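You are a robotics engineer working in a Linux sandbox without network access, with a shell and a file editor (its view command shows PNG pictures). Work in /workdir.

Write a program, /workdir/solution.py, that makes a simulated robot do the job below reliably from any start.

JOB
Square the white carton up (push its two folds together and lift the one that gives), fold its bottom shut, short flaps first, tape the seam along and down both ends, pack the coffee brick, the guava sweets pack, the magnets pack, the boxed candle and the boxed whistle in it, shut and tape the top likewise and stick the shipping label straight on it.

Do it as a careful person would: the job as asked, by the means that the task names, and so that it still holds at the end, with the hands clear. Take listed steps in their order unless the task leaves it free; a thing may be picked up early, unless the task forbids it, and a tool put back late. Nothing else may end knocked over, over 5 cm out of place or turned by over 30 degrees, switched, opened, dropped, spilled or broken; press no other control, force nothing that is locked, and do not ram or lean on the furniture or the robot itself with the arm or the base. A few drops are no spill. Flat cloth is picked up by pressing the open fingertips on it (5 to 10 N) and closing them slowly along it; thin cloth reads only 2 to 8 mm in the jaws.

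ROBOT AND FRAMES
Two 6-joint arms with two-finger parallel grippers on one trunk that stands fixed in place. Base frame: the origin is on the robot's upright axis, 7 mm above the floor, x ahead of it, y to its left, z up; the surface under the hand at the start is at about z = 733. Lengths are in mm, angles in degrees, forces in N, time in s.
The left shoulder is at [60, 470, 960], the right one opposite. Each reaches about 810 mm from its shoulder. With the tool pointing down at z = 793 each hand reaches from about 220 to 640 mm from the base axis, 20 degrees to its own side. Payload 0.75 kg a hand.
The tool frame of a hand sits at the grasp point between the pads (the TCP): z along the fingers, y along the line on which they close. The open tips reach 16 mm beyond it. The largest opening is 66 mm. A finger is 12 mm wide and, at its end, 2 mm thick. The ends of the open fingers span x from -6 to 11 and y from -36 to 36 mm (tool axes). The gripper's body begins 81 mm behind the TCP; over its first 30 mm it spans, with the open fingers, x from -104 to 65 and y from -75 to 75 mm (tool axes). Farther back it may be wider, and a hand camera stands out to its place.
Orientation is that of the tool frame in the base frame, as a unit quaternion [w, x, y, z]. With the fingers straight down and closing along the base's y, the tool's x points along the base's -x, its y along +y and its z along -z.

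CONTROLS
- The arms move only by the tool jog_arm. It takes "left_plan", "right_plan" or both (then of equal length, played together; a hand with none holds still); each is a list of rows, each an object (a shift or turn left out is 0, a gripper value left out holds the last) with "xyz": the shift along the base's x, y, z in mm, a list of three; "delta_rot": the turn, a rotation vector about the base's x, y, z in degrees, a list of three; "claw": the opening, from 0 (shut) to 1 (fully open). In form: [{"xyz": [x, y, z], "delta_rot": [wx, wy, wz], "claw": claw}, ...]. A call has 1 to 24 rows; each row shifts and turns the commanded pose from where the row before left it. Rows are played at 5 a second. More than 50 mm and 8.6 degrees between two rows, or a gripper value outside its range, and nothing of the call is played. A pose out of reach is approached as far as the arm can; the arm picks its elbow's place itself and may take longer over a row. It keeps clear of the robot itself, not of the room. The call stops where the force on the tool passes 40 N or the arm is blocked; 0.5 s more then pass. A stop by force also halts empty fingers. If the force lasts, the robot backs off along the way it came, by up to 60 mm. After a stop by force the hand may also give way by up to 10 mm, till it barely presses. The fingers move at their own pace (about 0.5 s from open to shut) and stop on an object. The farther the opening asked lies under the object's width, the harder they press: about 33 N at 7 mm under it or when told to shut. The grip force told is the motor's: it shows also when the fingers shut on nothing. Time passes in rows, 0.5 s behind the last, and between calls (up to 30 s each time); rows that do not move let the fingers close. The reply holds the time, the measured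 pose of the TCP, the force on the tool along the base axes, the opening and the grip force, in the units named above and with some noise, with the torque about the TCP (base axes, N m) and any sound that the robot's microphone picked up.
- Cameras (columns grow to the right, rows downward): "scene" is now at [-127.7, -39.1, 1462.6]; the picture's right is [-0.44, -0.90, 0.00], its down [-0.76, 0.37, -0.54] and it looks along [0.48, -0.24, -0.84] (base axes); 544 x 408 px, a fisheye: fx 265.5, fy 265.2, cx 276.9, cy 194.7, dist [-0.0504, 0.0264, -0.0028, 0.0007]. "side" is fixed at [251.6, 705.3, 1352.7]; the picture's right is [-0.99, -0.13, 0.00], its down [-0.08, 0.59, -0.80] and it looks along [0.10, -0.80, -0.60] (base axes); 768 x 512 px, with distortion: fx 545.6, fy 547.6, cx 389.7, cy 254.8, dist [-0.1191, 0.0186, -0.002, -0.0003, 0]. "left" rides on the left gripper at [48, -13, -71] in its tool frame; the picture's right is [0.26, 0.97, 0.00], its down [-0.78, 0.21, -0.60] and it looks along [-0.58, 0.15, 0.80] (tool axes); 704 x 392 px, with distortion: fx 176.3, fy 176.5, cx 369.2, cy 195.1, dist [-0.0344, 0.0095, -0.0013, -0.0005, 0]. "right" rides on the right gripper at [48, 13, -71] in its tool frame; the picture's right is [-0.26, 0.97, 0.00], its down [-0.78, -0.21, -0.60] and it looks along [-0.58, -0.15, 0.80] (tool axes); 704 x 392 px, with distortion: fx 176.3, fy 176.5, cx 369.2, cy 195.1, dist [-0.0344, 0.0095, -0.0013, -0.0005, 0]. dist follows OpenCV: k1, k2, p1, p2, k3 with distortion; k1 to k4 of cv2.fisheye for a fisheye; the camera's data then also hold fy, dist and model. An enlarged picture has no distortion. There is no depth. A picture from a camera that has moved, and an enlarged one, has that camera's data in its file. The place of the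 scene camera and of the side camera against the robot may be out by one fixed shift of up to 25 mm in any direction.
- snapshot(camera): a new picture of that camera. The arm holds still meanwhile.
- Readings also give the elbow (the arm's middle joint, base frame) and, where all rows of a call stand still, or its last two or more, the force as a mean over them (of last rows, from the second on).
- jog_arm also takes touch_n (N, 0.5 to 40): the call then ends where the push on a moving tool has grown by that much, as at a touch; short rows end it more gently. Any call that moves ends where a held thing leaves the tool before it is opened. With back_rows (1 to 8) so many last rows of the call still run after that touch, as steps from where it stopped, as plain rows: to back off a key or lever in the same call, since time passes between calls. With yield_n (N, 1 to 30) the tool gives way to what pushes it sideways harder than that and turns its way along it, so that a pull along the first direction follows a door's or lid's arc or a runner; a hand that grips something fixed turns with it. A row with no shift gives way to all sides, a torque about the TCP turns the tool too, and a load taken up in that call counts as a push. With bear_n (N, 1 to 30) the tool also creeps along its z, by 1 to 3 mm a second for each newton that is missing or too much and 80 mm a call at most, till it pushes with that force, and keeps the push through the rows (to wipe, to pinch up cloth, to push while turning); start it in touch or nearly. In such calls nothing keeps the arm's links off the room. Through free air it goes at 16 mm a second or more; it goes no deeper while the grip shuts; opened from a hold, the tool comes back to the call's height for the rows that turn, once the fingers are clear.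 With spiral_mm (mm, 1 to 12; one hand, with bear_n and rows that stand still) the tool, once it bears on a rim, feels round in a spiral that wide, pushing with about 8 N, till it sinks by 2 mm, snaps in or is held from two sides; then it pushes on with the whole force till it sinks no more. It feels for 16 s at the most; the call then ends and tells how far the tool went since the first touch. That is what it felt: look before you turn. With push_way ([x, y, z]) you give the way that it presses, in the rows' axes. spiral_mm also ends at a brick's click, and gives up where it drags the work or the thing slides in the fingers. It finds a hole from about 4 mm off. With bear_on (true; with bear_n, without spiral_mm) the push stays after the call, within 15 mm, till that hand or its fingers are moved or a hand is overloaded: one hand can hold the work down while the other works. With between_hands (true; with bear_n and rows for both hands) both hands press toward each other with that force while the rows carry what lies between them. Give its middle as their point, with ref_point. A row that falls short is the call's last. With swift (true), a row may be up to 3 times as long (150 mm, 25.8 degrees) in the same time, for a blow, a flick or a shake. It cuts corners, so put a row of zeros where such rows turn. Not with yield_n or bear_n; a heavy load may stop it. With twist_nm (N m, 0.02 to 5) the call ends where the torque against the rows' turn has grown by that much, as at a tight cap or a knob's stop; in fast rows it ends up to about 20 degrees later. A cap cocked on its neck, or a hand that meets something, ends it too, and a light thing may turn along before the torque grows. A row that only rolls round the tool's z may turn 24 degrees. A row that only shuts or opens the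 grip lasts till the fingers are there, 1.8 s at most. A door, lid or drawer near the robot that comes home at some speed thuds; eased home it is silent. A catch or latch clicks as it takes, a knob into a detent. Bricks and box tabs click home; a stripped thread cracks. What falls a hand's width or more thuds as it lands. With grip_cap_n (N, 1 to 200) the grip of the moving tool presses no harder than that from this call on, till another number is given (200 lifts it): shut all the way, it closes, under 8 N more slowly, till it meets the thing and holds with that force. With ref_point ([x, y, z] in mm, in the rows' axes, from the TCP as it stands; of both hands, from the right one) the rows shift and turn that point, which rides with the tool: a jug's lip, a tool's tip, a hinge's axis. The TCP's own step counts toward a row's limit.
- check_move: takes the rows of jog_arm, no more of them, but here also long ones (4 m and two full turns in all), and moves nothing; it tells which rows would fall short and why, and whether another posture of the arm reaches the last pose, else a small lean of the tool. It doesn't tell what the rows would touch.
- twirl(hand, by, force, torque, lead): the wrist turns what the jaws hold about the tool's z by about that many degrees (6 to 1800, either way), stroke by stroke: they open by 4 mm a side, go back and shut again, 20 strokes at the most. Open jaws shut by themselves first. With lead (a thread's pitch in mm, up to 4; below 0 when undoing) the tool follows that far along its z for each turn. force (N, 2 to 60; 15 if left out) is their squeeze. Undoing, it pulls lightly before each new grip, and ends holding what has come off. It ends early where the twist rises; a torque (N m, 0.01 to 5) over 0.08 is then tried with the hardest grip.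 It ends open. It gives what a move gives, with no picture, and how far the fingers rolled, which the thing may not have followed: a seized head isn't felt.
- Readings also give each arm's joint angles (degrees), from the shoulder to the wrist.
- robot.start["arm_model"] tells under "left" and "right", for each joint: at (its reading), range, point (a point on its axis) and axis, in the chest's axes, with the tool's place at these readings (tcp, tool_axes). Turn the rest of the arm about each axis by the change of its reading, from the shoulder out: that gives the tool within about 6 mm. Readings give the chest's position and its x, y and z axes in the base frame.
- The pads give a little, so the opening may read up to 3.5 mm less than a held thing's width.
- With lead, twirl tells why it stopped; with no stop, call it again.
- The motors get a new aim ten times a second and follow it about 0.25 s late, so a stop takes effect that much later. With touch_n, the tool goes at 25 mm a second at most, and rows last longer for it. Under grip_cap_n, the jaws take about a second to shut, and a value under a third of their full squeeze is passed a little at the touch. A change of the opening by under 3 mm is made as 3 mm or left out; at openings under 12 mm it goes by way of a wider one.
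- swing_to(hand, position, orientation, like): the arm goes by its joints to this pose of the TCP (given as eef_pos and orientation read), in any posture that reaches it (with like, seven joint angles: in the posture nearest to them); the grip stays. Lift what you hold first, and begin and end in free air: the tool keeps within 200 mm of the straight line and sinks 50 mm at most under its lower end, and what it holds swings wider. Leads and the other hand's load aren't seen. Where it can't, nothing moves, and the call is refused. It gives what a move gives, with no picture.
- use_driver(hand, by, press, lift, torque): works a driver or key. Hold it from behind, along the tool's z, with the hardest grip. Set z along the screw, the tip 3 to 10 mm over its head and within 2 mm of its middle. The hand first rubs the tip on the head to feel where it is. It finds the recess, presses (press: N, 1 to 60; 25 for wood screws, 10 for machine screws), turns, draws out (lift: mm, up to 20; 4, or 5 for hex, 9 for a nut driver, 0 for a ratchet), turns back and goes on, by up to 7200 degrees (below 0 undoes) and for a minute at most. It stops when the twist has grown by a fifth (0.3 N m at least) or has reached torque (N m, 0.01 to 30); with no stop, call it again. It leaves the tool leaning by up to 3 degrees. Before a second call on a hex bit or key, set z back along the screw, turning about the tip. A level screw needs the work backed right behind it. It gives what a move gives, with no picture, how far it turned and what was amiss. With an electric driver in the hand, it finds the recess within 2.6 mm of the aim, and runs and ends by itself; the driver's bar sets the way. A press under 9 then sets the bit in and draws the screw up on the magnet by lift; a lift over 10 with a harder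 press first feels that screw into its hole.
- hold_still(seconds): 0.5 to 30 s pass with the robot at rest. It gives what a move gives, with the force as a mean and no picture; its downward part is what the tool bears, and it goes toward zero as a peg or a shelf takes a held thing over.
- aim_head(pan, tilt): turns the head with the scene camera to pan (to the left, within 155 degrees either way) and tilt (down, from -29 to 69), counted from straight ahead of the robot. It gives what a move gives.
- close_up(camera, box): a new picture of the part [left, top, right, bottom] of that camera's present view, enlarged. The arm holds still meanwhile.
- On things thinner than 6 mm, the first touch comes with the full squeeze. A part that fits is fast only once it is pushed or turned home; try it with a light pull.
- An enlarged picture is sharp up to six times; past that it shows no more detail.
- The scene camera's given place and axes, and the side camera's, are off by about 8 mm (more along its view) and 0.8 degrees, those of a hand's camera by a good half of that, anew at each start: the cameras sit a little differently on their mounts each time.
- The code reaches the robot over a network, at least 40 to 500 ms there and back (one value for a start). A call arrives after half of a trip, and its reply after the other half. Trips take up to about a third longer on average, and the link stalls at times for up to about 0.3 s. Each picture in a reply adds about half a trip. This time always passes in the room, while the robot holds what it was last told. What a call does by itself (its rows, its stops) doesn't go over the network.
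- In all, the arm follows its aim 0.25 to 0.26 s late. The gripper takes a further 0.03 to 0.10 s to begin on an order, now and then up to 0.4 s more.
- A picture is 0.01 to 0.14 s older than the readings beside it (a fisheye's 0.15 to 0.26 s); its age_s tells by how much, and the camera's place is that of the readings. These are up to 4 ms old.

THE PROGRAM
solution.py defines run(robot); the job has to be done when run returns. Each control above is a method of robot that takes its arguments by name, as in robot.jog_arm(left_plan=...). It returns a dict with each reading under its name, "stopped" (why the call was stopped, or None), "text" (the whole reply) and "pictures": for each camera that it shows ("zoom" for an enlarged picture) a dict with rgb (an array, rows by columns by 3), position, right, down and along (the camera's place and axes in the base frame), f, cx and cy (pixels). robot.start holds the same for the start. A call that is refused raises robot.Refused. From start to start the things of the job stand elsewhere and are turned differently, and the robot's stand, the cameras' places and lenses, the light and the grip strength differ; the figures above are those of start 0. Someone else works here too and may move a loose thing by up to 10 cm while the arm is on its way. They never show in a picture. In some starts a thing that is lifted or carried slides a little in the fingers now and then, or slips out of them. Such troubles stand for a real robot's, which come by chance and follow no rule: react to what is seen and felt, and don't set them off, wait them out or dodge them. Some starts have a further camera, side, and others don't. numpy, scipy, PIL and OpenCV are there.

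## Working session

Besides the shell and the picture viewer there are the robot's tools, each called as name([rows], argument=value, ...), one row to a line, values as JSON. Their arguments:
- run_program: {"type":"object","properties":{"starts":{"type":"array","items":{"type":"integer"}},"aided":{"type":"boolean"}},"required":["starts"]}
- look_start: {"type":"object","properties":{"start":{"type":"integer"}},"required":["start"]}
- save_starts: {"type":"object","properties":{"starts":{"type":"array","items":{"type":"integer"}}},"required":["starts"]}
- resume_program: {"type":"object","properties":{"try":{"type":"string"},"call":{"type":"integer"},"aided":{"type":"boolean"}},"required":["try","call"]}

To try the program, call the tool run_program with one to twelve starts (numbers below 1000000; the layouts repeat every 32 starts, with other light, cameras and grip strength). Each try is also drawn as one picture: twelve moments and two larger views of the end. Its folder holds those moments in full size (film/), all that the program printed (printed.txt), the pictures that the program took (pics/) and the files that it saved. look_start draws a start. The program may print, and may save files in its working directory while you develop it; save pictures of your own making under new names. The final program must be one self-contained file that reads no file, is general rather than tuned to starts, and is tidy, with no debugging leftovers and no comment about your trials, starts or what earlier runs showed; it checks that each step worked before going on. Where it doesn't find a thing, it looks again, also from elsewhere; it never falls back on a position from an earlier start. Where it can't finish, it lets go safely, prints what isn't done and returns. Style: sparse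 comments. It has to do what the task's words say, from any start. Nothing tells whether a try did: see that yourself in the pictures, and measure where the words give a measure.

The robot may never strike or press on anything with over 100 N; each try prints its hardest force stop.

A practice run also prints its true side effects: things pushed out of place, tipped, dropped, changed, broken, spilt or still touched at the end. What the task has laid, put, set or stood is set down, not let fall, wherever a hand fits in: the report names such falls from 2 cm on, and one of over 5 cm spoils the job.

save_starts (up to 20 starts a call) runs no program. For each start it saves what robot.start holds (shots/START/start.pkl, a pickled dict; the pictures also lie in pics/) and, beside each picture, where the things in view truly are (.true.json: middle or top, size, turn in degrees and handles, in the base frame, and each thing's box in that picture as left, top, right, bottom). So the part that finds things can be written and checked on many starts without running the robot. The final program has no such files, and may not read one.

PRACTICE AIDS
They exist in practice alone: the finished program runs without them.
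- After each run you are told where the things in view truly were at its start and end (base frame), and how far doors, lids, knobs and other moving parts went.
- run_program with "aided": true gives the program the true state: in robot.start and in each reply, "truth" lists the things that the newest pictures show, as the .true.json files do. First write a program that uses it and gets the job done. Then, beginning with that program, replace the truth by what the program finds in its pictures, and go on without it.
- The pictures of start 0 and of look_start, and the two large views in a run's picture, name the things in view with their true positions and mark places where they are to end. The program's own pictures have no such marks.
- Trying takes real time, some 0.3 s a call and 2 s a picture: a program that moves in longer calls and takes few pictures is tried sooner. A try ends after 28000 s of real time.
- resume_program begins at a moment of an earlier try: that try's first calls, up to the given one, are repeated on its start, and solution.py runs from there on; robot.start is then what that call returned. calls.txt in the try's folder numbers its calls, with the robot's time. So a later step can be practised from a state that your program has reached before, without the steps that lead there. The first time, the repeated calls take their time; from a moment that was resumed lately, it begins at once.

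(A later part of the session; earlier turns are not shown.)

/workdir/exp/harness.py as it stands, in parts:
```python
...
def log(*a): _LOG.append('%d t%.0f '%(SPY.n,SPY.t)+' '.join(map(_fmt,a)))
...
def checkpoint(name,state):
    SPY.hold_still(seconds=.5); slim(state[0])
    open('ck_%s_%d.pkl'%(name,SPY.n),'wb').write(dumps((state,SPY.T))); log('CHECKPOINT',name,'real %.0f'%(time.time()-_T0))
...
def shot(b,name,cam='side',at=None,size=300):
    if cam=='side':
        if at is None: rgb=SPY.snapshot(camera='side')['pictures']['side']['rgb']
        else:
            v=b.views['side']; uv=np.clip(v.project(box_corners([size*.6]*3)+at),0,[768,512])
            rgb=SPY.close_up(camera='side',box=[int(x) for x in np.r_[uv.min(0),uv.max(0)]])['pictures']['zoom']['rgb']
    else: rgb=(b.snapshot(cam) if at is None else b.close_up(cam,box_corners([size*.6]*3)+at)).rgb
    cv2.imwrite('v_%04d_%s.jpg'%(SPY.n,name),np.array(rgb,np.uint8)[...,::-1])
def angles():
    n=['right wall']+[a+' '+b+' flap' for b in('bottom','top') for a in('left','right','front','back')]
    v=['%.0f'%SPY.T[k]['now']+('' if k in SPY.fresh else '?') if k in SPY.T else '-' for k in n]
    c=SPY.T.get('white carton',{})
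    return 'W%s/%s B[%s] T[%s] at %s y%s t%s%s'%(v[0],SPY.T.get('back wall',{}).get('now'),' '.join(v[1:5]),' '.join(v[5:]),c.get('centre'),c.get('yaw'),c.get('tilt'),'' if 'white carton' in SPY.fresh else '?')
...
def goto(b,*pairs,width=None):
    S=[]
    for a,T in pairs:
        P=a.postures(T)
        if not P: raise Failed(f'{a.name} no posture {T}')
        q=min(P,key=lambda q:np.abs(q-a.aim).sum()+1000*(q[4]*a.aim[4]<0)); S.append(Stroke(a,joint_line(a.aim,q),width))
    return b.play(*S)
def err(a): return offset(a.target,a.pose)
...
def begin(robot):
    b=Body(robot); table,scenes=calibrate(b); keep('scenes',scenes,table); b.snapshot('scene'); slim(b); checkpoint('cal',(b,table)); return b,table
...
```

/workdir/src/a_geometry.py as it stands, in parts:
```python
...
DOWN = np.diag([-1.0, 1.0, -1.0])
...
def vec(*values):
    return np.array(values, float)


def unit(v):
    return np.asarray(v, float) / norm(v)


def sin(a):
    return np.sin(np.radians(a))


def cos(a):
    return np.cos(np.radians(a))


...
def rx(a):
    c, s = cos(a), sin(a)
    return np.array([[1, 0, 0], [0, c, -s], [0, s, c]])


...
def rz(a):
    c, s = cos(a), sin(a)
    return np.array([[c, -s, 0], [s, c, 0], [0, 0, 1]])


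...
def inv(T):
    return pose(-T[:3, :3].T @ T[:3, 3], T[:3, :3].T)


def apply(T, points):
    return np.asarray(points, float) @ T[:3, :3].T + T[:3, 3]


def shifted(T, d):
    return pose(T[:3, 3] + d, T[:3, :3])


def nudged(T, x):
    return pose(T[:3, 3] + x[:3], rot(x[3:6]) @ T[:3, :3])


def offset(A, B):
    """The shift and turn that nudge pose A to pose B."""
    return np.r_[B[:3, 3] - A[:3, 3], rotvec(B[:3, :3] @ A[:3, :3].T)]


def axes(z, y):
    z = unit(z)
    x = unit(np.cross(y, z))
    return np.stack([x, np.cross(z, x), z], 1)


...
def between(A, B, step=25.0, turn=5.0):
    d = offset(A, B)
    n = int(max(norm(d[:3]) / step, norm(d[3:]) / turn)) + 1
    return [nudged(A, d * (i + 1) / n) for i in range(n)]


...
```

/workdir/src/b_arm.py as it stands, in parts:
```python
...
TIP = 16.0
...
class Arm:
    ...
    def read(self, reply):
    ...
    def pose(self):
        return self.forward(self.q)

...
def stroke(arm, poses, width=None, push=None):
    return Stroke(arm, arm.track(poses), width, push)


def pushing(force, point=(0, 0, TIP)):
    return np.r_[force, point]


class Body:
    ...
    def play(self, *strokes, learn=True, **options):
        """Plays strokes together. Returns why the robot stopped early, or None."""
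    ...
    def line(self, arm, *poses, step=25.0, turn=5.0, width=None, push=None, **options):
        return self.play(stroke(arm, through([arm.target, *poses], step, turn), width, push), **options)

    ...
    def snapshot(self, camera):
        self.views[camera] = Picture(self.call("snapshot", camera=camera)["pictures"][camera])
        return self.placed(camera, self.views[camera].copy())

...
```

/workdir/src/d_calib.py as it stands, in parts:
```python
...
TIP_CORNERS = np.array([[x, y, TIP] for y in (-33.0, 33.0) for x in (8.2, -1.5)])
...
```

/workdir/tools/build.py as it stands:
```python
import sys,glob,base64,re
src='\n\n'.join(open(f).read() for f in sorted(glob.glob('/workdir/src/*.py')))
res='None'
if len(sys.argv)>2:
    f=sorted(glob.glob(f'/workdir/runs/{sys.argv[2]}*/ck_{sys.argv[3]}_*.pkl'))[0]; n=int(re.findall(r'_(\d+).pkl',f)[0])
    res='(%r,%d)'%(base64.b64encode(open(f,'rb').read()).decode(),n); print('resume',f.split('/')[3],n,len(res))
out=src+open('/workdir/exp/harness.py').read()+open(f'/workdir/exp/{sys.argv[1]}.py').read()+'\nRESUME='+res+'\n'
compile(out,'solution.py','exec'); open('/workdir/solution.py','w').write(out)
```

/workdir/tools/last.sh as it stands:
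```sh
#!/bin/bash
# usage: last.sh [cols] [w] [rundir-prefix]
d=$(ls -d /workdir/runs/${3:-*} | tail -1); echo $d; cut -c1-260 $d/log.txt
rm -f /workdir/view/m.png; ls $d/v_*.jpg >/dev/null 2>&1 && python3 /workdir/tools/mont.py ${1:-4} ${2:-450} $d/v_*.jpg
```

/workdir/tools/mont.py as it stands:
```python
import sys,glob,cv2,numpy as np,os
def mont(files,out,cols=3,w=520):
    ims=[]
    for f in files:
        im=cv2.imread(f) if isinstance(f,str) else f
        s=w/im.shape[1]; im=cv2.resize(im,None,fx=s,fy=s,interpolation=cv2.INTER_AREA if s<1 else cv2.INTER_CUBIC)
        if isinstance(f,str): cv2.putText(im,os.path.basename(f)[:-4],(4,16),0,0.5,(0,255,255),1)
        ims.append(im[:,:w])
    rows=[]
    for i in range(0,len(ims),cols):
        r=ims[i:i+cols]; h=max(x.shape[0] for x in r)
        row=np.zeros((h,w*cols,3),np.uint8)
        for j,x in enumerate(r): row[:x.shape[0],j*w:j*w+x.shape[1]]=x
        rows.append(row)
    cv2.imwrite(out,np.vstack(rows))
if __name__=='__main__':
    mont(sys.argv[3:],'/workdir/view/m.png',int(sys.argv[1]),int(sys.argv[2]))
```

```bash
cd /workdir && tools/last.sh 3 600
```

```text
/workdir/runs/016_start1
42 t80 down W2/178.0 B[0 -0 0? 0?] T[0 -0 - 0?] at [433.0, -7.0, 745.0] y-100.0 t0 [-1.   0.1 -0.8] [0.8 0.4 0.2] [-6.2  2.5  3.4] [1.2 0.  2.2]
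43 t82 touch W2/178.0 B[0 -0 0? 0?] T[0 -0 - 0?] at [433.0, -7.0, 745.0] y-100.0 t0 [ 3.6  1.6 -1.2] [-0.6 -7.3  0.9] [-5.8  2.9  2.2] [-5.2 -9.8 11.3]
44 t84 8 W2/178.0 B[0 -0 0? 0?] T[0 -0 - 0?] at [434.0, -4.0, 745.0] y-100.0 t0 [ 3.4  1.6 -1.3] [-4.9 -0.6 -0.6] [-5.7  3.3  2.4] [ 3.7  0.3 -4.1]
45 t86 14 W2/178.0 B[0 -0 0? 0?] T[0 -0 - 0?] at [434.0, -4.0, 745.0] y-100.0 t0 [ 3.5  1.6 -1.3] [-5.  -1.4 -0.5] [-5.4  3.1  2. ] [2.8 0.7 0.6]
46 t87 22 W2/178.0 B[0 -0 0? 0?] T[0 -0 - 0?] at [434.0, -4.0, 745.0] y-100.0 t0 [ 3.5  1.6 -1.3] [-6.4 -0.7 -1.8] [-5.3  3.7  1.8] [1.7 1.2 2.1]
47 t89 35 W2/178.0 B[0 -0 0? 0?] T[0 -0 -0 0?] at [434.0, -4.0, 745.0] y-100.0 t0 [ 3.5  1.6 -1.3] [-6.6  0.3 -1.9] [-6.1  4.3  1.8] [ 5.  -1.  -5.1]
48 t91 50 W2/178.0 B[0 -0 0? 0?] T[0 -0 -0 0?] at [434.0, -4.0, 745.0] y-100.0 t0 [ 3.5  1.6 -1.3] [-5.3 -0.8 -0.7] [-5.6  3.4  1.3] [-0.6  0.  -5.3]
49 t93 65 W2/178.0 B[0 -0 -0 0?] T[0 -0? -0 0?] at [434.0, -4.0, 745.0] y-100.0 t0 [ 3.5  1.6 -1.3] [-5.3 -1.3 -1. ] [-5.9  4.   2.1] [-0.5 -1.  -5.2]
50 t95 left up W2/178.0 B[0 -0 -0? 0] T[0 -0 -0? 0?] at [433.0, -6.0, 745.0] y-100.0 t0 [ 0.8  1.7 -0.8] [-5.2 -1.3 -1. ] [-1.6 -0.4  1.4] [-0.8 -1.2 -4.1]
51 t97 90 W2/178.0 B[0 -0? -0 0] T[0 -0? 0 0?] at [433.0, -6.0, 745.0] y-100.0 t0 [ 0.5  1.1 -1.6] [-5.3 -0.2  1.2] [-5.6  1.7  2.9] [-4.2 -1.9  2.9]
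53 t98 CHECKPOINT sq real 31
55 t101 released W2/178.0 B[0 -0 -0 0?] T[0 -0? 0 0?] at [433.0, -6.0, 745.0] y-100.0 t0 [ 0.6  1.1 -1.6] [-5.1 -1.5 -0.1] [-5.3  1.7  2.9] [ 4.7  0.9 -4.3]
56 t110 later W2/178.0 B[0 -0 -0 0?] T[0 -0? 0 0?] at [433.0, -6.0, 745.0] y-100.0 t0 [ 0.6  1.1 -1.6] [-5.1 -1.5 -0.1] [-5.3  1.7  2.9] [ 4.7  0.9 -4.3]
58 t114 105 W2/178.0 B[0 -0? -0? 0] T[0 -0? 0 0] at [433.0, -6.0, 745.0] y-100.0 t0 [-0.2  0.7  0. ] [-2.   1.  -0.6] [-5.5  1.5  3.2] [-2.9 -2.2  3.3]
60 t116 released W2/178.0 B[0 -0 -0? 0] T[0 -0? 0? 0] at [433.0, -6.0, 745.0] y-100.0 t0 [-0.1  0.7  0. ] [-3.2  1.3 -2.7] [-5.2  0.6  3.3] [ 4.3  2.4 -5.3]
61 t125 later W2/178.0 B[0 -0 -0? 0] T[0 -0? 0? 0] at [433.0, -6.0, 745.0] y-100.0 t0 [-0.1  0.7  0. ] [-3.2  1.3 -2.7] [-5.2  0.6  3.3] [ 4.3  2.4 -5.3]
63 t128 120 W2?/178.0 B[0 -0? -0 0] T[0 -0? 0 0] at [433.0, -6.0, 745.0] y-100.0 t0 [-0.2  0.2 -0. ] [ 0.3 -0.5  2.4] [ 2.3 -1.4 -2.8] [-3.2 -3.4  2.8]
65 t131 released W2/178.0 B[0? -0 -0? 0] T[0 -0 0? 0] at [433.0, -6.0, 745.0] y-100.0 t0 [-0.2  0.2 -0. ] [ 0.2 -0.6 -0.9] [ 3.1 -1.3 -2.3] [ 4.6  1.6 -4.2]
66 t139 later W2/178.0 B[0? -0 -0? 0] T[0 -0 0? 0] at [433.0, -6.0, 745.0] y-100.0 t0 [-0.2  0.2 -0. ] [ 0.2 -0.6 -0.9] [ 3.1 -1.3 -2.3] [ 4.6  1.6 -4.2]
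68 t143 135 W2?/178.0 B[0 -0? -0 0] T[0 -0? 0 0] at [433.0, -6.0, 745.0] y-100.0 t0 [-1.6  0.1 -1.7] [ 0.1 -0.   4.1] [ 4.2 -1.9 -4.8] [-3.5 -3.3  3.5]
70 t146 released W2/178.0 B[0? -0 -0? 0] T[0 -0 0? 0] at [433.0, -6.0, 745.0] y-100.0 t0 [-1.6  0.2 -1.7] [-0.7  0.4  0.5] [ 4.2 -2.2 -4.6] [ 4.1  2.3 -5. ]
71 t155 later W2/178.0 B[0? -0 -0? 0] T[0 -0 0? 0] at [433.0, -6.0, 745.0] y-100.0 t0 [-1.6  0.2 -1.7] [-0.7  0.4  0.5] [ 4.2 -2.2 -4.6] [ 4.1  2.3 -5. ]
72 t155 END real 72
```

View /workdir/view/m.png

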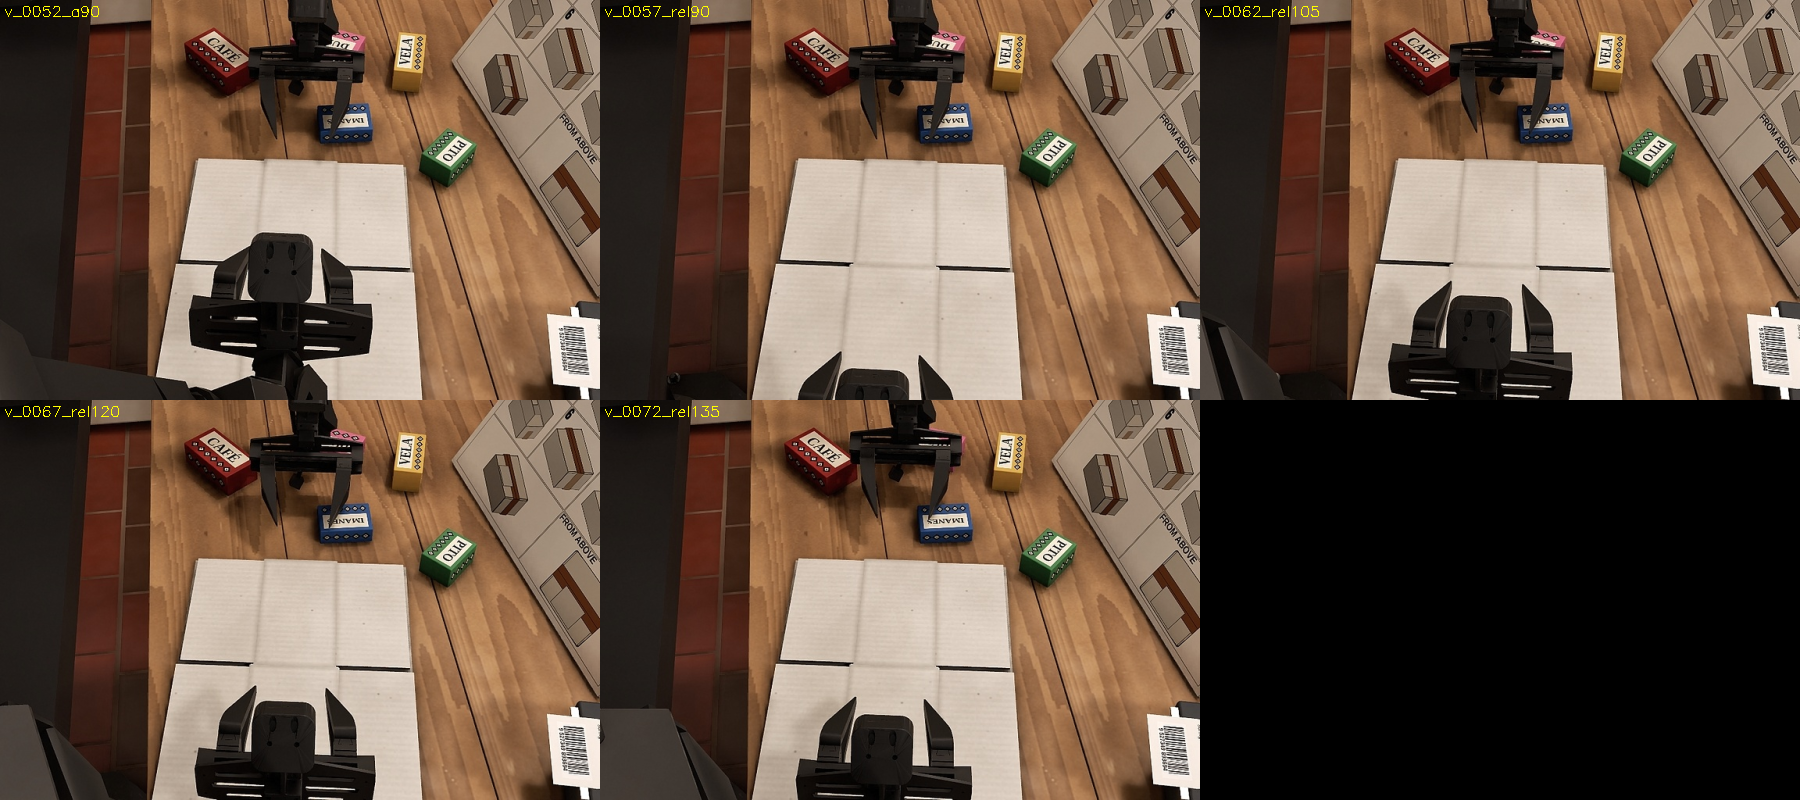

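```bash
cd /workdir && cat >> exp/harness.py <<'E'
def tipat(F,side,p,t,cam_up=False,roll=0,x=3):
    return F@pose(p,rx(-side*t)@rz(-side*90+180*cam_up)@DOWN@rz(roll))@pose([-x,0,-TIP])
def both(b,A,B,step=15,pushes=(None,None),**kw):
    L,R=b.arms; n=max(len(between(L.target,A,step)),len(between(R.target,B,step)))
    return b.play(*[stroke(a,[nudged(a.target,offset(a.target,T)*(i+1)/n) for i in range(n)],push=p) for a,T,p in((L,A,pushes[0]),(R,B,pushes[1]))],**kw)
E
cat > exp/e9.py <<'E'
def main(robot,st):
    b,table=st or begin(robot)
    L,R=b.arms
    b.snapshot('scene')
    c=SPY.T['white carton']; F=pose([*c['centre'][:2],table],rz(c['yaw']+90)); mid=apply(F,[0,0,80])
    def rep(t): log(t,angles().split(' B')[0],SPY.T['white carton']['centre'],err(L)[:3],err(R)[:3],L.force,R.force)
    lp=lambda y,z,t: tipat(F,1,[0,y,z],t,x=-1.5); rp=lambda y,z,t: tipat(F,-1,[0,y,z],t,x=-1.5)
    goto(b,(L,lp(130,70,15)),(R,rp(-305,70,25)),width=66)
    both(b,lp(130,14,15),rp(-305,16,25),10); rep('down')
    both(b,lp(130,-1,15),rp(-305,0,25),4,learn=False); rep('touch')
    z=[apply(a.pose,TIP_CORNERS)[:,2].min() for a in b.arms]; log(z,table)
    F[2,3]=z[1]
    b.line(R,rp(-305,9,25),step=3); rep('up')
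    def arc(a): return rp(-120-172*cos(a),3.5+172*sin(a),np.interp(a,[2,30,90],[25,35,55]))
    def push(a): return pushing(F[:3,:3]@unit([0,240+170*cos(a),-170*sin(a)])*6)
    def go(a0,a1,*more):
        A=np.linspace(a0,a1,6)[1:]; b.play(stroke(R,[arc(t) for t in A],push=[push(t) for t in A]),*more,learn=False); rep(a1)
    b.line(R,rp(-283,9,25),step=4,learn=False); rep('pushed')
    y=apply(inv(F)@L.pose,[-1.5,0,16])[1]; F=F@pose([0,y-122,0]); log(y,apply(inv(F)@R.pose,[-1.5,0,16]))
    a0=2
    for a in (8,14,22,35,50,65): go(a0,a); a0=a
    go(65,88,stroke(L,between(L.target,lp(124,8,45))))
    shot(b,'a90','side',mid,400)
    checkpoint('sq',(b,table,F))
    b.line(R,shifted(R.target,F[:3,:3]@vec(0,-25,10)),step=6); rep('off')
    b.line(R,shifted(R.target,F[:3,:3]@vec(0,-70,10)),step=10); b.snapshot('scene'); rep('released')
    SPY.hold_still(seconds=8); rep('later')
    shot(b,'rel','side',mid,400)
E
python3 tools/build.py e9 011_start1 cal
```

```text
resume 011_start1 34 27275
```

resume_program(try="011_start1", call=34, aided=true)

```text
start 1: the program ran to its end; ended at 108 s after 21 calls; force stops 0; side effects: order magnets is still touched; picture: runs/017_start1/film.png
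truly, at the start (base frame, mm): white carton middle [433.0, -7.0, 745.0], turned -100.0 degrees; coffee brick middle [365.0, 309.0, 761.0], turned -56.0 degrees; white carton inside top [389.0, 1.0, 831.0], turned -100.0 degrees; guava sweets pack middle [524.0, 325.0, 758.0], turned 149.0 degrees; magnets pack middle [521.0, 165.0, 755.0], turned 177.0 degrees; boxed candle middle [633.0, 269.0, 762.0], turned 73.0 degrees; boxed whistle middle [641.0, 83.0, 760.0], turned -138.0 degrees; shipping label middle [708.0, -240.0, 818.0], turned -105.0 degrees; white carton back bottom flap middle [311.0, -158.0, 754.0], turned to 0.0 degrees (shut 90.0, open 0.0); white carton left bottom flap middle [350.0, 43.0, 752.0], turned to 0.0 degrees (shut 90.0, open 0.0); white carton right bottom flap middle [309.0, -193.0, 748.0], turned to -0.0 degrees (shut 90.0, open 0.0); white carton left wall middle [438.0, 28.0, 752.0], turned to 2.0 degrees (shut 90.0, open 0.0); white carton front bottom flap middle [340.0, 9.0, 745.0], turned to 0.0 degrees (shut 90.0, open 0.0); white carton back wall middle [404.0, -174.0, 754.0], turned to 178.0 degrees (shut 90.0, open 0.0); white carton right wall middle [398.0, -209.0, 748.0], turned to 2.0 degrees (shut 90.0, open 0.0); white carton left top flap middle [527.0, 13.0, 752.0], turned to 0.0 degrees (shut 90.0, open 0.0)
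truly, at the end (base frame, mm): white carton middle [437.0, 0.0, 745.0], turned -100.0 degrees; coffee brick middle [365.0, 309.0, 761.0], turned -56.0 degrees; white carton inside top [393.0, 8.0, 831.0], turned -100.0 degrees; guava sweets pack middle [524.0, 325.0, 758.0], turned 149.0 degrees; magnets pack middle [522.0, 170.0, 755.0], turned 175.0 degrees; boxed candle middle [633.0, 269.0, 762.0], turned 73.0 degrees; boxed whistle middle [641.0, 83.0, 760.0], turned -138.0 degrees; shipping label middle [708.0, -240.0, 818.0], turned -105.0 degrees; white carton left wall middle [445.0, 45.0, 788.0], turned to 28.0 degrees (shut 90.0, open 0.0); white carton left top flap middle [534.0, 29.0, 788.0], turned to 0.0 degrees (shut 90.0, open 0.0); white carton left bottom flap middle [357.0, 61.0, 788.0], turned to 0.0 degrees (shut 90.0, open 0.0); white carton back wall middle [410.0, -147.0, 828.0], turned to 152.0 degrees (shut 90.0, open 0.0); white carton front top flap middle [529.0, -17.0, 745.0], turned to 0.5 degrees (shut 90.0, open 0.0); white carton front bottom flap middle [345.0, 17.0, 745.0], turned to 0.1 degrees (shut 90.0, open 0.0); white carton right wall middle [402.0, -193.0, 785.0], turned to 28.0 degrees (shut 90.0, open 0.0); white carton back bottom flap middle [318.0, -131.0, 828.0], turned to 0.0 degrees (shut 90.0, open 0.0)
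truly, parts that move: white carton back bottom flap turns from 90 (shut) to 0 (open) degrees: 0 at the start, 0 to 0 on the way, 0 at the end; white carton left bottom flap turns from 90 (shut) to 0 (open) degrees: 0 at the start, 0 to 0 on the way, 0 at the end; white carton right bottom flap turns from 90 (shut) to 0 (open) degrees: -0 at the start, -0 to -0 on the way, -0 at the end; white carton left wall turns from 90 (shut) to 0 (open) degrees: 2 at the start, 2 to 92.1 on the way, 28 at the end; white carton front bottom flap turns from 90 (shut) to 0 (open) degrees: 0 at the start, 0 to 0.1 on the way, 0.1 at the end; white carton back wall turns from 90 (shut) to 0 (open) degrees: 178 at the start, 87.9 to 178 on the way, 152 at the end; white carton right wall turns from 90 (shut) to 0 (open) degrees: 2 at the start, 2 to 92.1 on the way, 28 at the end; white carton left top flap turns from 90 (shut) to 0 (open) degrees: 0 at the start, 0 to 0 on the way, 0 at the end
```

```bash
cd /workdir && tools/last.sh 3 600
```

```text
/workdir/runs/017_start1
38 t76 down W2/178.0 [433.0, -7.0, 745.0] [-1.5  0.4  2.3] [-0.4 -1.2  2.2] [ 1.4 -0.9  2.1] [ 1.9 -0.3  2. ]
39 t78 touch W2/178.0 [433.0, -7.0, 745.0] [-0.6  0.4  4. ] [1.7 0.3 5.8] [-5.1  5.3 10.6] [-8.8 -7.5 20. ]
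39 t78 [np.float64(741.5320875718864), np.float64(742.7742650198113)] 741.13
40 t79 up W2/178.0 [433.0, -7.0, 745.0] [-0.7  0.4  4.1] [1.3 0.5 1.2] [-6.6  8.4 15.4] [ 4.6  0.  -4. ]
41 t81 pushed W2/178.0 [435.0, 0.0, 745.0] [-0.1 -0.1  4.5] [-2.  -1.6 -0.2] [-3.1  3.9 11.2] [-4.3 -3.7  1.3]
41 t81 129.80 [  -1.8 -292.8    8.8]
42 t83 8 W2/178.0 [436.0, 2.0, 750.0] [2.1 2.3 4.4] [-1.3  1.3 -0.1] [-2.2  7.1 11.9] [ 3.6 -2.6 -5.9]
43 t85 14 W2/178.0 [437.0, 3.0, 755.0] [2.5 2.6 4.6] [-1.4  0.  -0.6] [-2.4  7.8 12.7] [ 4.6 -3.9 -4.6]
44 t86 22 W2/177.8 [438.0, 6.0, 761.0] [4.  4.3 4.6] [-1.6 -2.5 -2.2] [-2.5  8.7 13. ] [-2.  -7.2 -4.7]
45 t88 35 W33/147.4 [438.0, 4.0, 747.0] [4.1 4.3 4.6] [-1.1  1.  -1.5] [-3.3  7.3 12.7] [-0.8 -4.4 -3.8]
46 t90 50 W50/130.4 [438.0, 3.0, 746.0] [4.1 4.3 4.6] [-1.2  2.1  0.8] [-1.9  7.5 12. ] [ 0.6 -3.4 -2.9]
47 t92 65 W62/117.7 [438.0, 4.0, 745.0] [5.2 5.5 4.6] [ 0.2 -5.  -3.8] [-3.3 12.   9.9] [ -8.5 -16.4   2.3]
48 t94 88 W92/88.0 [436.0, 2.0, 750.0] [3.2 0.2 3.6] [-0.6  2.   2.2] [ 1.9 -0.5  3.9] [-3.5 -5.2  4.5]
50 t95 CHECKPOINT sq real 35
51 t97 off W34/146.0 [437.0, 0.0, 745.0] [ 2.9 -0.   3.7] [ 0.3  0.4 -0.9] [ 2.3 -1.5  4.1] [ 5.3  2.9 -3.6]
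53 t99 released W28/152.0 [437.0, 0.0, 745.0] [ 2.8 -0.   3.7] [ 0.1 -0.6  1.2] [ 0.8 -1.3  4.2] [ 5.5  2.1 -2.2]
54 t108 later W28/152.0 [437.0, 0.0, 745.0] [ 2.8 -0.   3.7] [ 0.1 -0.6  1.2] [ 0.8 -1.3  4.2] [ 5.5  2.1 -2.2]
55 t108 END real 50
```

View /workdir/view/m.png

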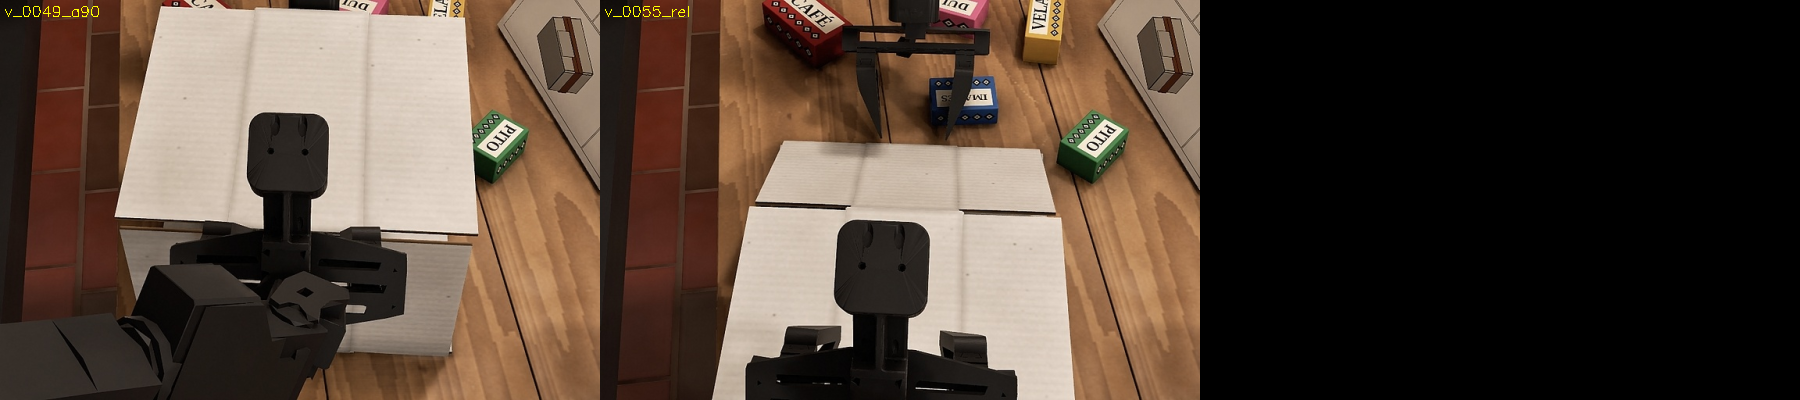

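```bash
cd /workdir && cat > exp/e10.py <<'E'
def main(robot,st):
    b,table,F=st
    L,R=b.arms; mid=apply(F,[0,0,80])
    b.snapshot('scene')
    def rep(t): log(t,angles().split(' B')[0],SPY.T['white carton']['centre'],err(L)[:3],err(R)[:3],L.force,R.force)
    lp=lambda y,z,t: tipat(F,1,[0,y,z],t,x=-1.5); rp=lambda y,z,t: tipat(F,-1,[0,y,z],t,x=-1.5)
    def arc(a): return rp(-120-172*cos(a),3.5+172*sin(a),np.interp(a,[2,30,90],[25,35,55]))
    def push(a): return pushing(F[:3,:3]@unit([0,240+170*cos(a),-170*sin(a)])*6)
    def go(a0,a1,*more):
        A=np.linspace(a0,a1,6)[1:]; b.play(stroke(R,[arc(t) for t in A],push=[push(t) for t in A]),*more,learn=False); rep(a1)
    # right hand alone, pressing along the wall
    def alone(a0,a1):
        A=np.linspace(a0,a1,8)[1:]; b.play(stroke(R,[arc(t) for t in A],push=[pushing(F[:3,:3]@vec(0,cos(t),-sin(t))*7) for t in A]),learn=False); rep('alone %d'%a1)
    alone(88,92)
    b.line(L,lp(140,30,45),lp(260,90,45)); rep('left off')
    SPY.hold_still(seconds=20); rep('held')
    alone(92,105); alone(105,120); alone(120,135); SPY.hold_still(seconds=5)
    shot(b,'over','scene',mid,500)
    b.line(R,shifted(R.target,F[:3,:3]@vec(0,-40,45)),step=6); rep('off')
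    b.line(R,shifted(R.target,F[:3,:3]@vec(0,-150,40)),step=20); b.snapshot('scene'); rep('released')
    shot(b,'rel','scene',mid,500)
E
python3 tools/build.py e10 017 sq
```

```text
resume 017_start1 50 27595
```

resume_program(try="017_start1", call=50, aided=true)

```text
start 1: the program ran to its end; ended at 138 s after 13 calls; force stops 0; side effects: none; picture: runs/018_start1/film.png
truly, at the start (base frame, mm): white carton middle [433.0, -7.0, 745.0], turned -100.0 degrees; coffee brick middle [365.0, 309.0, 761.0], turned -56.0 degrees; white carton inside top [389.0, 1.0, 831.0], turned -100.0 degrees; guava sweets pack middle [524.0, 325.0, 758.0], turned 149.0 degrees; magnets pack middle [521.0, 165.0, 755.0], turned 177.0 degrees; boxed candle middle [633.0, 269.0, 762.0], turned 73.0 degrees; boxed whistle middle [641.0, 83.0, 760.0], turned -138.0 degrees; shipping label middle [708.0, -240.0, 818.0], turned -105.0 degrees; white carton back bottom flap middle [311.0, -158.0, 754.0], turned to 0.0 degrees (shut 90.0, open 0.0); white carton left bottom flap middle [350.0, 43.0, 752.0], turned to 0.0 degrees (shut 90.0, open 0.0); white carton right bottom flap middle [309.0, -193.0, 748.0], turned to -0.0 degrees (shut 90.0, open 0.0); white carton left wall middle [438.0, 28.0, 752.0], turned to 2.0 degrees (shut 90.0, open 0.0); white carton front bottom flap middle [340.0, 9.0, 745.0], turned to 0.0 degrees (shut 90.0, open 0.0); white carton back wall middle [404.0, -174.0, 754.0], turned to 178.0 degrees (shut 90.0, open 0.0); white carton right wall middle [398.0, -209.0, 748.0], turned to 2.0 degrees (shut 90.0, open 0.0); white carton left top flap middle [527.0, 13.0, 752.0], turned to 0.0 degrees (shut 90.0, open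 0.0)
truly, at the end (base frame, mm): white carton middle [442.0, 82.0, 758.0], turned -100.0 degrees; coffee brick middle [365.0, 309.0, 761.0], turned -56.0 degrees; white carton inside top [396.0, 80.0, 845.0], turned -100.0 degrees; guava sweets pack middle [524.0, 325.0, 758.0], turned 149.0 degrees; magnets pack middle [521.0, 184.0, 755.0], turned 169.0 degrees; boxed candle middle [633.0, 269.0, 762.0], turned 73.0 degrees; boxed whistle middle [641.0, 83.0, 760.0], turned -138.0 degrees; shipping label middle [708.0, -240.0, 818.0], turned -105.0 degrees; white carton left wall middle [449.0, 124.0, 810.0], turned to 30.1 degrees (shut 90.0, open 0.0); white carton left top flap middle [537.0, 109.0, 810.0], turned to 0.0 degrees (shut 90.0, open 0.0); white carton left bottom flap middle [360.0, 139.0, 810.0], turned to 0.0 degrees (shut 90.0, open 0.0); white carton back wall middle [416.0, -72.0, 830.0], turned to 149.9 degrees (shut 90.0, open 0.0); white carton right wall middle [409.0, -113.0, 779.0], turned to 30.1 degrees (shut 90.0, open 0.0); white carton back top flap middle [508.0, -87.0, 830.0], turned to 0.1 degrees (shut 90.0, open 0.0); white carton back bottom flap middle [323.0, -56.0, 830.0], turned to 0.0 degrees (shut 90.0, open 0.0); white carton right top flap middle [498.0, -128.0, 779.0], turned to -0.0 degrees (shut 90.0, open 0.0)
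truly, parts that move: white carton back bottom flap turns from 90 (shut) to 0 (open) degrees: 0 at the start, 0 to 0 on the way, 0 at the end; white carton left bottom flap turns from 90 (shut) to 0 (open) degrees: 0 at the start, 0 to 0 on the way, 0 at the end; white carton right bottom flap turns from 90 (shut) to 0 (open) degrees: -0 at the start, -0 to -0 on the way, -0 at the end; white carton left wall turns from 90 (shut) to 0 (open) degrees: 2 at the start, 2 to 92.7 on the way, 30.1 at the end; white carton front bottom flap turns from 90 (shut) to 0 (open) degrees: 0 at the start, 0 to 0 on the way, 0 at the end; white carton back wall turns from 90 (shut) to 0 (open) degrees: 178 at the start, 87.3 to 178 on the way, 149.9 at the end; white carton right wall turns from 90 (shut) to 0 (open) degrees: 2 at the start, 2 to 92.7 on the way, 30.1 at the end; white carton left top flap turns from 90 (shut) to 0 (open) degrees: 0 at the start, 0 to 0 on the way, 0 at the end
```

```bash
cd /workdir && tools/last.sh 3 600
```

```text
/workdir/runs/018_start1
52 t97 alone 92 W93/87.3 [437.0, 1.0, 755.0] [3.  0.1 3.5] [-1.6 -5.1 -9.5] [2.2 0.6 4.2] [-5.1 -5.4  0.7]
53 t100 left off W30/149.9 [442.0, 82.0, 758.0] [-0.8 -0.  -1.7] [-2.2 -3.7 -9.3] [-1.7 -1.  -3.1] [-5.  -3.7  1.5]
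54 t120 held W30/149.9 [442.0, 82.0, 758.0] [-0.8 -0.  -1.7] [-2.2 -3.7 -9.3] [-1.7 -1.  -3.1] [-5.  -3.7  1.5]
55 t122 alone 105 W30/149.9 [442.0, 82.0, 758.0] [-0.7  0.1 -1.6] [ -1.9  -5.5 -10.4] [-0.2 -0.9 -3.1] [-4.  -4.9  1.2]
56 t124 alone 120 W30/149.9 [442.0, 82.0, 758.0] [-0.7  0.1 -1.6] [ -1.   -6.6 -10.4] [-0.8 -0.2 -4.2] [-3.5 -4.1  2.6]
57 t127 alone 135 W30/149.9 [442.0, 82.0, 758.0] [-0.7  0.1 -1.6] [ 1.9 -8.1 -9.8] [-0.8  0.6 -3.1] [-3.5 -4.3  1.7]
60 t135 off W30/149.9 [442.0, 82.0, 758.0] [-0.7  0.1 -1.6] [ 0.3 -1.3 -1.5] [-0.6 -0.9 -4.4] [ 6.3  4.9 -2.6]
62 t138 released W30/149.9 [442.0, 82.0, 758.0] [-0.7  0.1 -1.5] [-0.7  0.3  1.1] [-0.4  0.1 -3.7] [ 6.1  3.3 -1.9]
63 t138 END real 33
```

View /workdir/view/m.png

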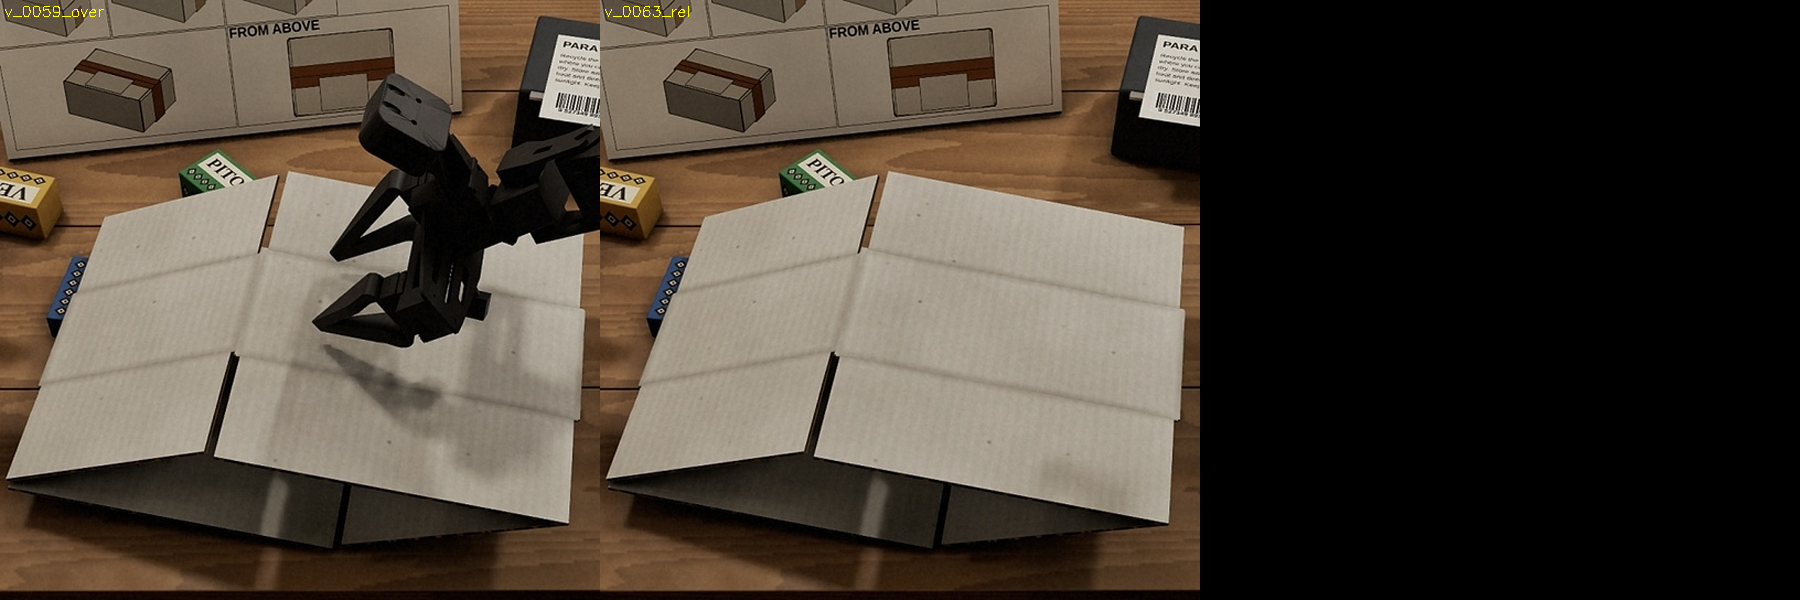

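```bash
cd /workdir && python3 - <<'E'
s=open('exp/e10.py').read()
s=s[:s.index("    # right hand alone")]+'''    def free(a0,a1):
        A=np.linspace(a0,a1,8)[1:]; b.play(stroke(R,[rp(-120-180*cos(t),3.5+180*sin(t),55) for t in A]),learn=False); rep('free %d'%a1)
    SPY.hold_still(seconds=30); rep('held'); SPY.hold_still(seconds=30); rep('held')
    go(88,75); go(75,60); go(60,45); go(45,30); go(30,15)
    a=SPY.T['right wall']['now']; shot(b,'rel','scene',mid,500)
'''
s=s.replace("def push(a): return pushing(F[:3,:3]@unit([0,240+170*cos(a),-170*sin(a)])*6)","def push(a): return pushing(F[:3,:3]@unit([0,240+170*cos(a),-170*sin(a)])*1)")
open('exp/e10.py','w').write(s)
E
python3 tools/build.py e10 017 sq
```

```text
resume 017_start1 50 27595
```

resume_program(try="017_start1", call=50, aided=true)

```text
start 1: the program ran to its end; ended at 165 s after 9 calls; force stops 0; side effects: order carton left is still touched; order magnets is still touched; picture: runs/019_start1/film.png
truly, at the start (base frame, mm): white carton middle [433.0, -7.0, 745.0], turned -100.0 degrees; coffee brick middle [365.0, 309.0, 761.0], turned -56.0 degrees; white carton inside top [389.0, 1.0, 831.0], turned -100.0 degrees; guava sweets pack middle [524.0, 325.0, 758.0], turned 149.0 degrees; magnets pack middle [521.0, 165.0, 755.0], turned 177.0 degrees; boxed candle middle [633.0, 269.0, 762.0], turned 73.0 degrees; boxed whistle middle [641.0, 83.0, 760.0], turned -138.0 degrees; shipping label middle [708.0, -240.0, 818.0], turned -105.0 degrees; white carton back bottom flap middle [311.0, -158.0, 754.0], turned to 0.0 degrees (shut 90.0, open 0.0); white carton left bottom flap middle [350.0, 43.0, 752.0], turned to 0.0 degrees (shut 90.0, open 0.0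); white carton right bottom flap middle [309.0, -193.0, 748.0], turned to -0.0 degrees (shut 90.0, open 0.0); white carton left wall middle [438.0, 28.0, 752.0], turned to 2.0 degrees (shut 90.0, open 0.0); white carton front bottom flap middle [340.0, 9.0, 745.0], turned to 0.0 degrees (shut 90.0, open 0.0); white carton back wall middle [404.0, -174.0, 754.0], turned to 178.0 degrees (shut 90.0, open 0.0); white carton right wall middle [398.0, -209.0, 748.0], turned to 2.0 degrees (shut 90.0, open 0.0); white carton left top flap middle [527.0, 13.0, 752.0], turned to 0.0 degrees (shut 90.0, open 0.0)
truly, at the end (base frame, mm): white carton middle [436.0, 2.0, 749.0], turned -101.0 degrees; coffee brick middle [365.0, 309.0, 761.0], turned -56.0 degrees; white carton inside top [391.0, 7.0, 835.0], turned -101.0 degrees; guava sweets pack middle [524.0, 325.0, 758.0], turned 149.0 degrees; magnets pack middle [522.0, 171.0, 755.0], turned 175.0 degrees; boxed candle middle [633.0, 269.0, 762.0], turned 73.0 degrees; boxed whistle middle [641.0, 83.0, 760.0], turned -138.0 degrees; shipping label middle [708.0, -240.0, 818.0], turned -105.0 degrees; white carton left wall middle [445.0, 51.0, 803.0], turned to 35.5 degrees (shut 90.0, open 0.0); white carton right wall middle [400.0, -187.0, 792.0], turned to 35.5 degrees (shut 90.0, open 0.0); white carton left top flap middle [533.0, 35.0, 803.0], turned to 0.0 degrees (shut 90.0, open 0.0); white carton left bottom flap middle [356.0, 68.0, 803.0], turned to 0.0 degrees (shut 90.0, open 0.0); white carton right top flap middle [489.0, -203.0, 792.0], turned to -0.0 degrees (shut 90.0, open 0.0); white carton right bottom flap middle [312.0, -170.0, 792.0], turned to -0.0 degrees (shut 90.0, open 0.0); red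 tape gun middle [473.0, -392.0, 772.0], turned 13.0 degrees; white carton back wall middle [410.0, -137.0, 847.0], turned to 144.5 degrees (shut 90.0, open 0.0)
truly, parts that move: white carton back bottom flap turns from 90 (shut) to 0 (open) degrees: 0 at the start, 0 to 0 on the way, 0 at the end; white carton left bottom flap turns from 90 (shut) to 0 (open) degrees: 0 at the start, 0 to 0 on the way, 0 at the end; white carton right bottom flap turns from 90 (shut) to 0 (open) degrees: -0 at the start, -0 to -0 on the way, -0 at the end; white carton left wall turns from 90 (shut) to 0 (open) degrees: 2 at the start, 2 to 92.2 on the way, 35.5 at the end; white carton front bottom flap turns from 90 (shut) to 0 (open) degrees: 0 at the start, 0 to 0.1 on the way, 0.1 at the end; white carton back wall turns from 90 (shut) to 0 (open) degrees: 178 at the start, 87.8 to 178 on the way, 144.5 at the end; white carton right wall turns from 90 (shut) to 0 (open) degrees: 2 at the start, 2 to 92.2 on the way, 35.5 at the end; white carton left top flap turns from 90 (shut) to 0 (open) degrees: 0 at the start, 0 to 0 on the way, 0 at the end
```

```bash
cd /workdir && tools/last.sh 3 600
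```

```text
/workdir/runs/019_start1
52 t126 held W92/87.8 [435.0, 2.0, 750.0] [3.2 0.2 3.6] [-0.6  2.   2.2] [ 1.9 -0.5  3.9] [-3.5 -5.2  4.5]
53 t156 held W92/87.8 [435.0, 2.0, 750.0] [3.2 0.2 3.6] [-0.6  2.   2.2] [ 1.9 -0.5  3.9] [-3.5 -5.2  4.5]
54 t158 75 W78/101.6 [435.0, 2.0, 750.0] [2.5 0.4 3. ] [-0.9  0.6 -0. ] [ 0.3 -0.6  4.2] [ 4.9  2.3 -1.5]
55 t160 60 W62/117.8 [436.0, 2.0, 749.0] [2.5 0.4 3. ] [-0.6 -0.4 -0.1] [ 1.3 -0.8  3.7] [ 5.7  2.  -2.9]
56 t161 45 W47/133.2 [436.0, 2.0, 749.0] [2.5 0.4 3. ] [-0.2 -0.5  0.1] [ 1.2 -0.7  3.2] [0.  0.8 1.4]
57 t163 30 W36/144.5 [436.0, 2.0, 749.0] [2.5 0.4 3. ] [-1.4 -0.8 -0.2] [ 1.  -0.1  3.1] [ 0.6 -0.4  1.2]
58 t165 15 W36/144.5 [436.0, 2.0, 749.0] [2.4 0.4 2.9] [-1.4  0.3  1.1] [ 1.5 -0.6  3.7] [ 1.4 -0.1  3.2]
59 t165 END real 90
```

```bash
cd /workdir
cat > exp/e10.py <<'E'
def main(robot,st):
    b,table,F=st
    L,R=b.arms; mid=apply(F,[0,0,80])
    b.snapshot('scene')
    def rep(t): log(t,angles(),err(L)[:3],err(R)[:3],L.force,R.force)
    lp=lambda y,z,t: tipat(F,1,[0,y,z],t,x=-1.5); rp=lambda y,z,t: tipat(F,-1,[0,y,z],t,x=-1.5)
    b.play(stroke(R,[rp(-120-174*cos(t),3.5+174*sin(t),55) for t in np.linspace(88,30,12)]),learn=False)
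    both(b,lp(135,20,25),shifted(R.target,F[:3,:3]@vec(0,-40,40))); b.line(L,lp(127,5,25)); rep('free')
    def v(a,back=0):
        s=25; d=s*cos(a/2)-4*sin(a/2)-back
        return tipat(F,-1,[0,-120-170*cos(a)+d*cos(a/2),4+170*sin(a)-d*sin(a/2)],90-a/2,roll=90)
    w=lambda a: 2*(25*sin(a/2)+4*cos(a/2))
    a=SPY.T['right wall']['now']
    goto(b,(R,v(a,45)),width=36); b.line(R,v(a),step=10); rep('straddle'); log(R.q)
    A=np.linspace(a,91,16)
    b.play(stroke(R,[v(t) for t in A],width=[max(36,w(t)) for t in A]),stroke(L,[lp(126,6,t) for t in np.linspace(25,50,16)]),learn=False); rep('square')
    b.play(stroke(R,[v(91)]*3,push=[pushing(F[:3,:3]@vec(0,2,-k)) for k in(4,8,12)])); rep('press')
    shot(b,'press','scene',mid,500)
    b.line(L,lp(145,30,50),lp(200,90,50)); rep('left off')
    checkpoint('hold',(b,table,F))
    c=SPY.T['white carton']; F=pose([*c['centre'][:2],F[2,3]],rz(c['yaw']+90))
    def fl(a,off=0): # left bottom flap, hinge x=-50.5,y=120
        return F@pose([-50.5,120,89],rz(a))@pose([-55,4+off,0],rz(-a*.6))@pose(R=axes([0,-1,-.35],X))@pose([-3,0,-TIP])
    goto(b,(L,fl(0,25)),width=0); log(L.q)
    for a in (45,90,120):
        b.play(stroke(L,[fl(t) for t in np.linspace(0,a,a//6)]),learn=False); b.snapshot('scene'); rep('fold %d'%a); shot(b,'f%d'%a,'left')
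        b.play(stroke(L,[fl(t,5) for t in np.linspace(a,0,a//6)]),learn=False); shot(b,'r%d'%a,'left'); rep('back')
E
python3 tools/build.py e10 017 sq
```

```text
resume 017_start1 50 27595
```

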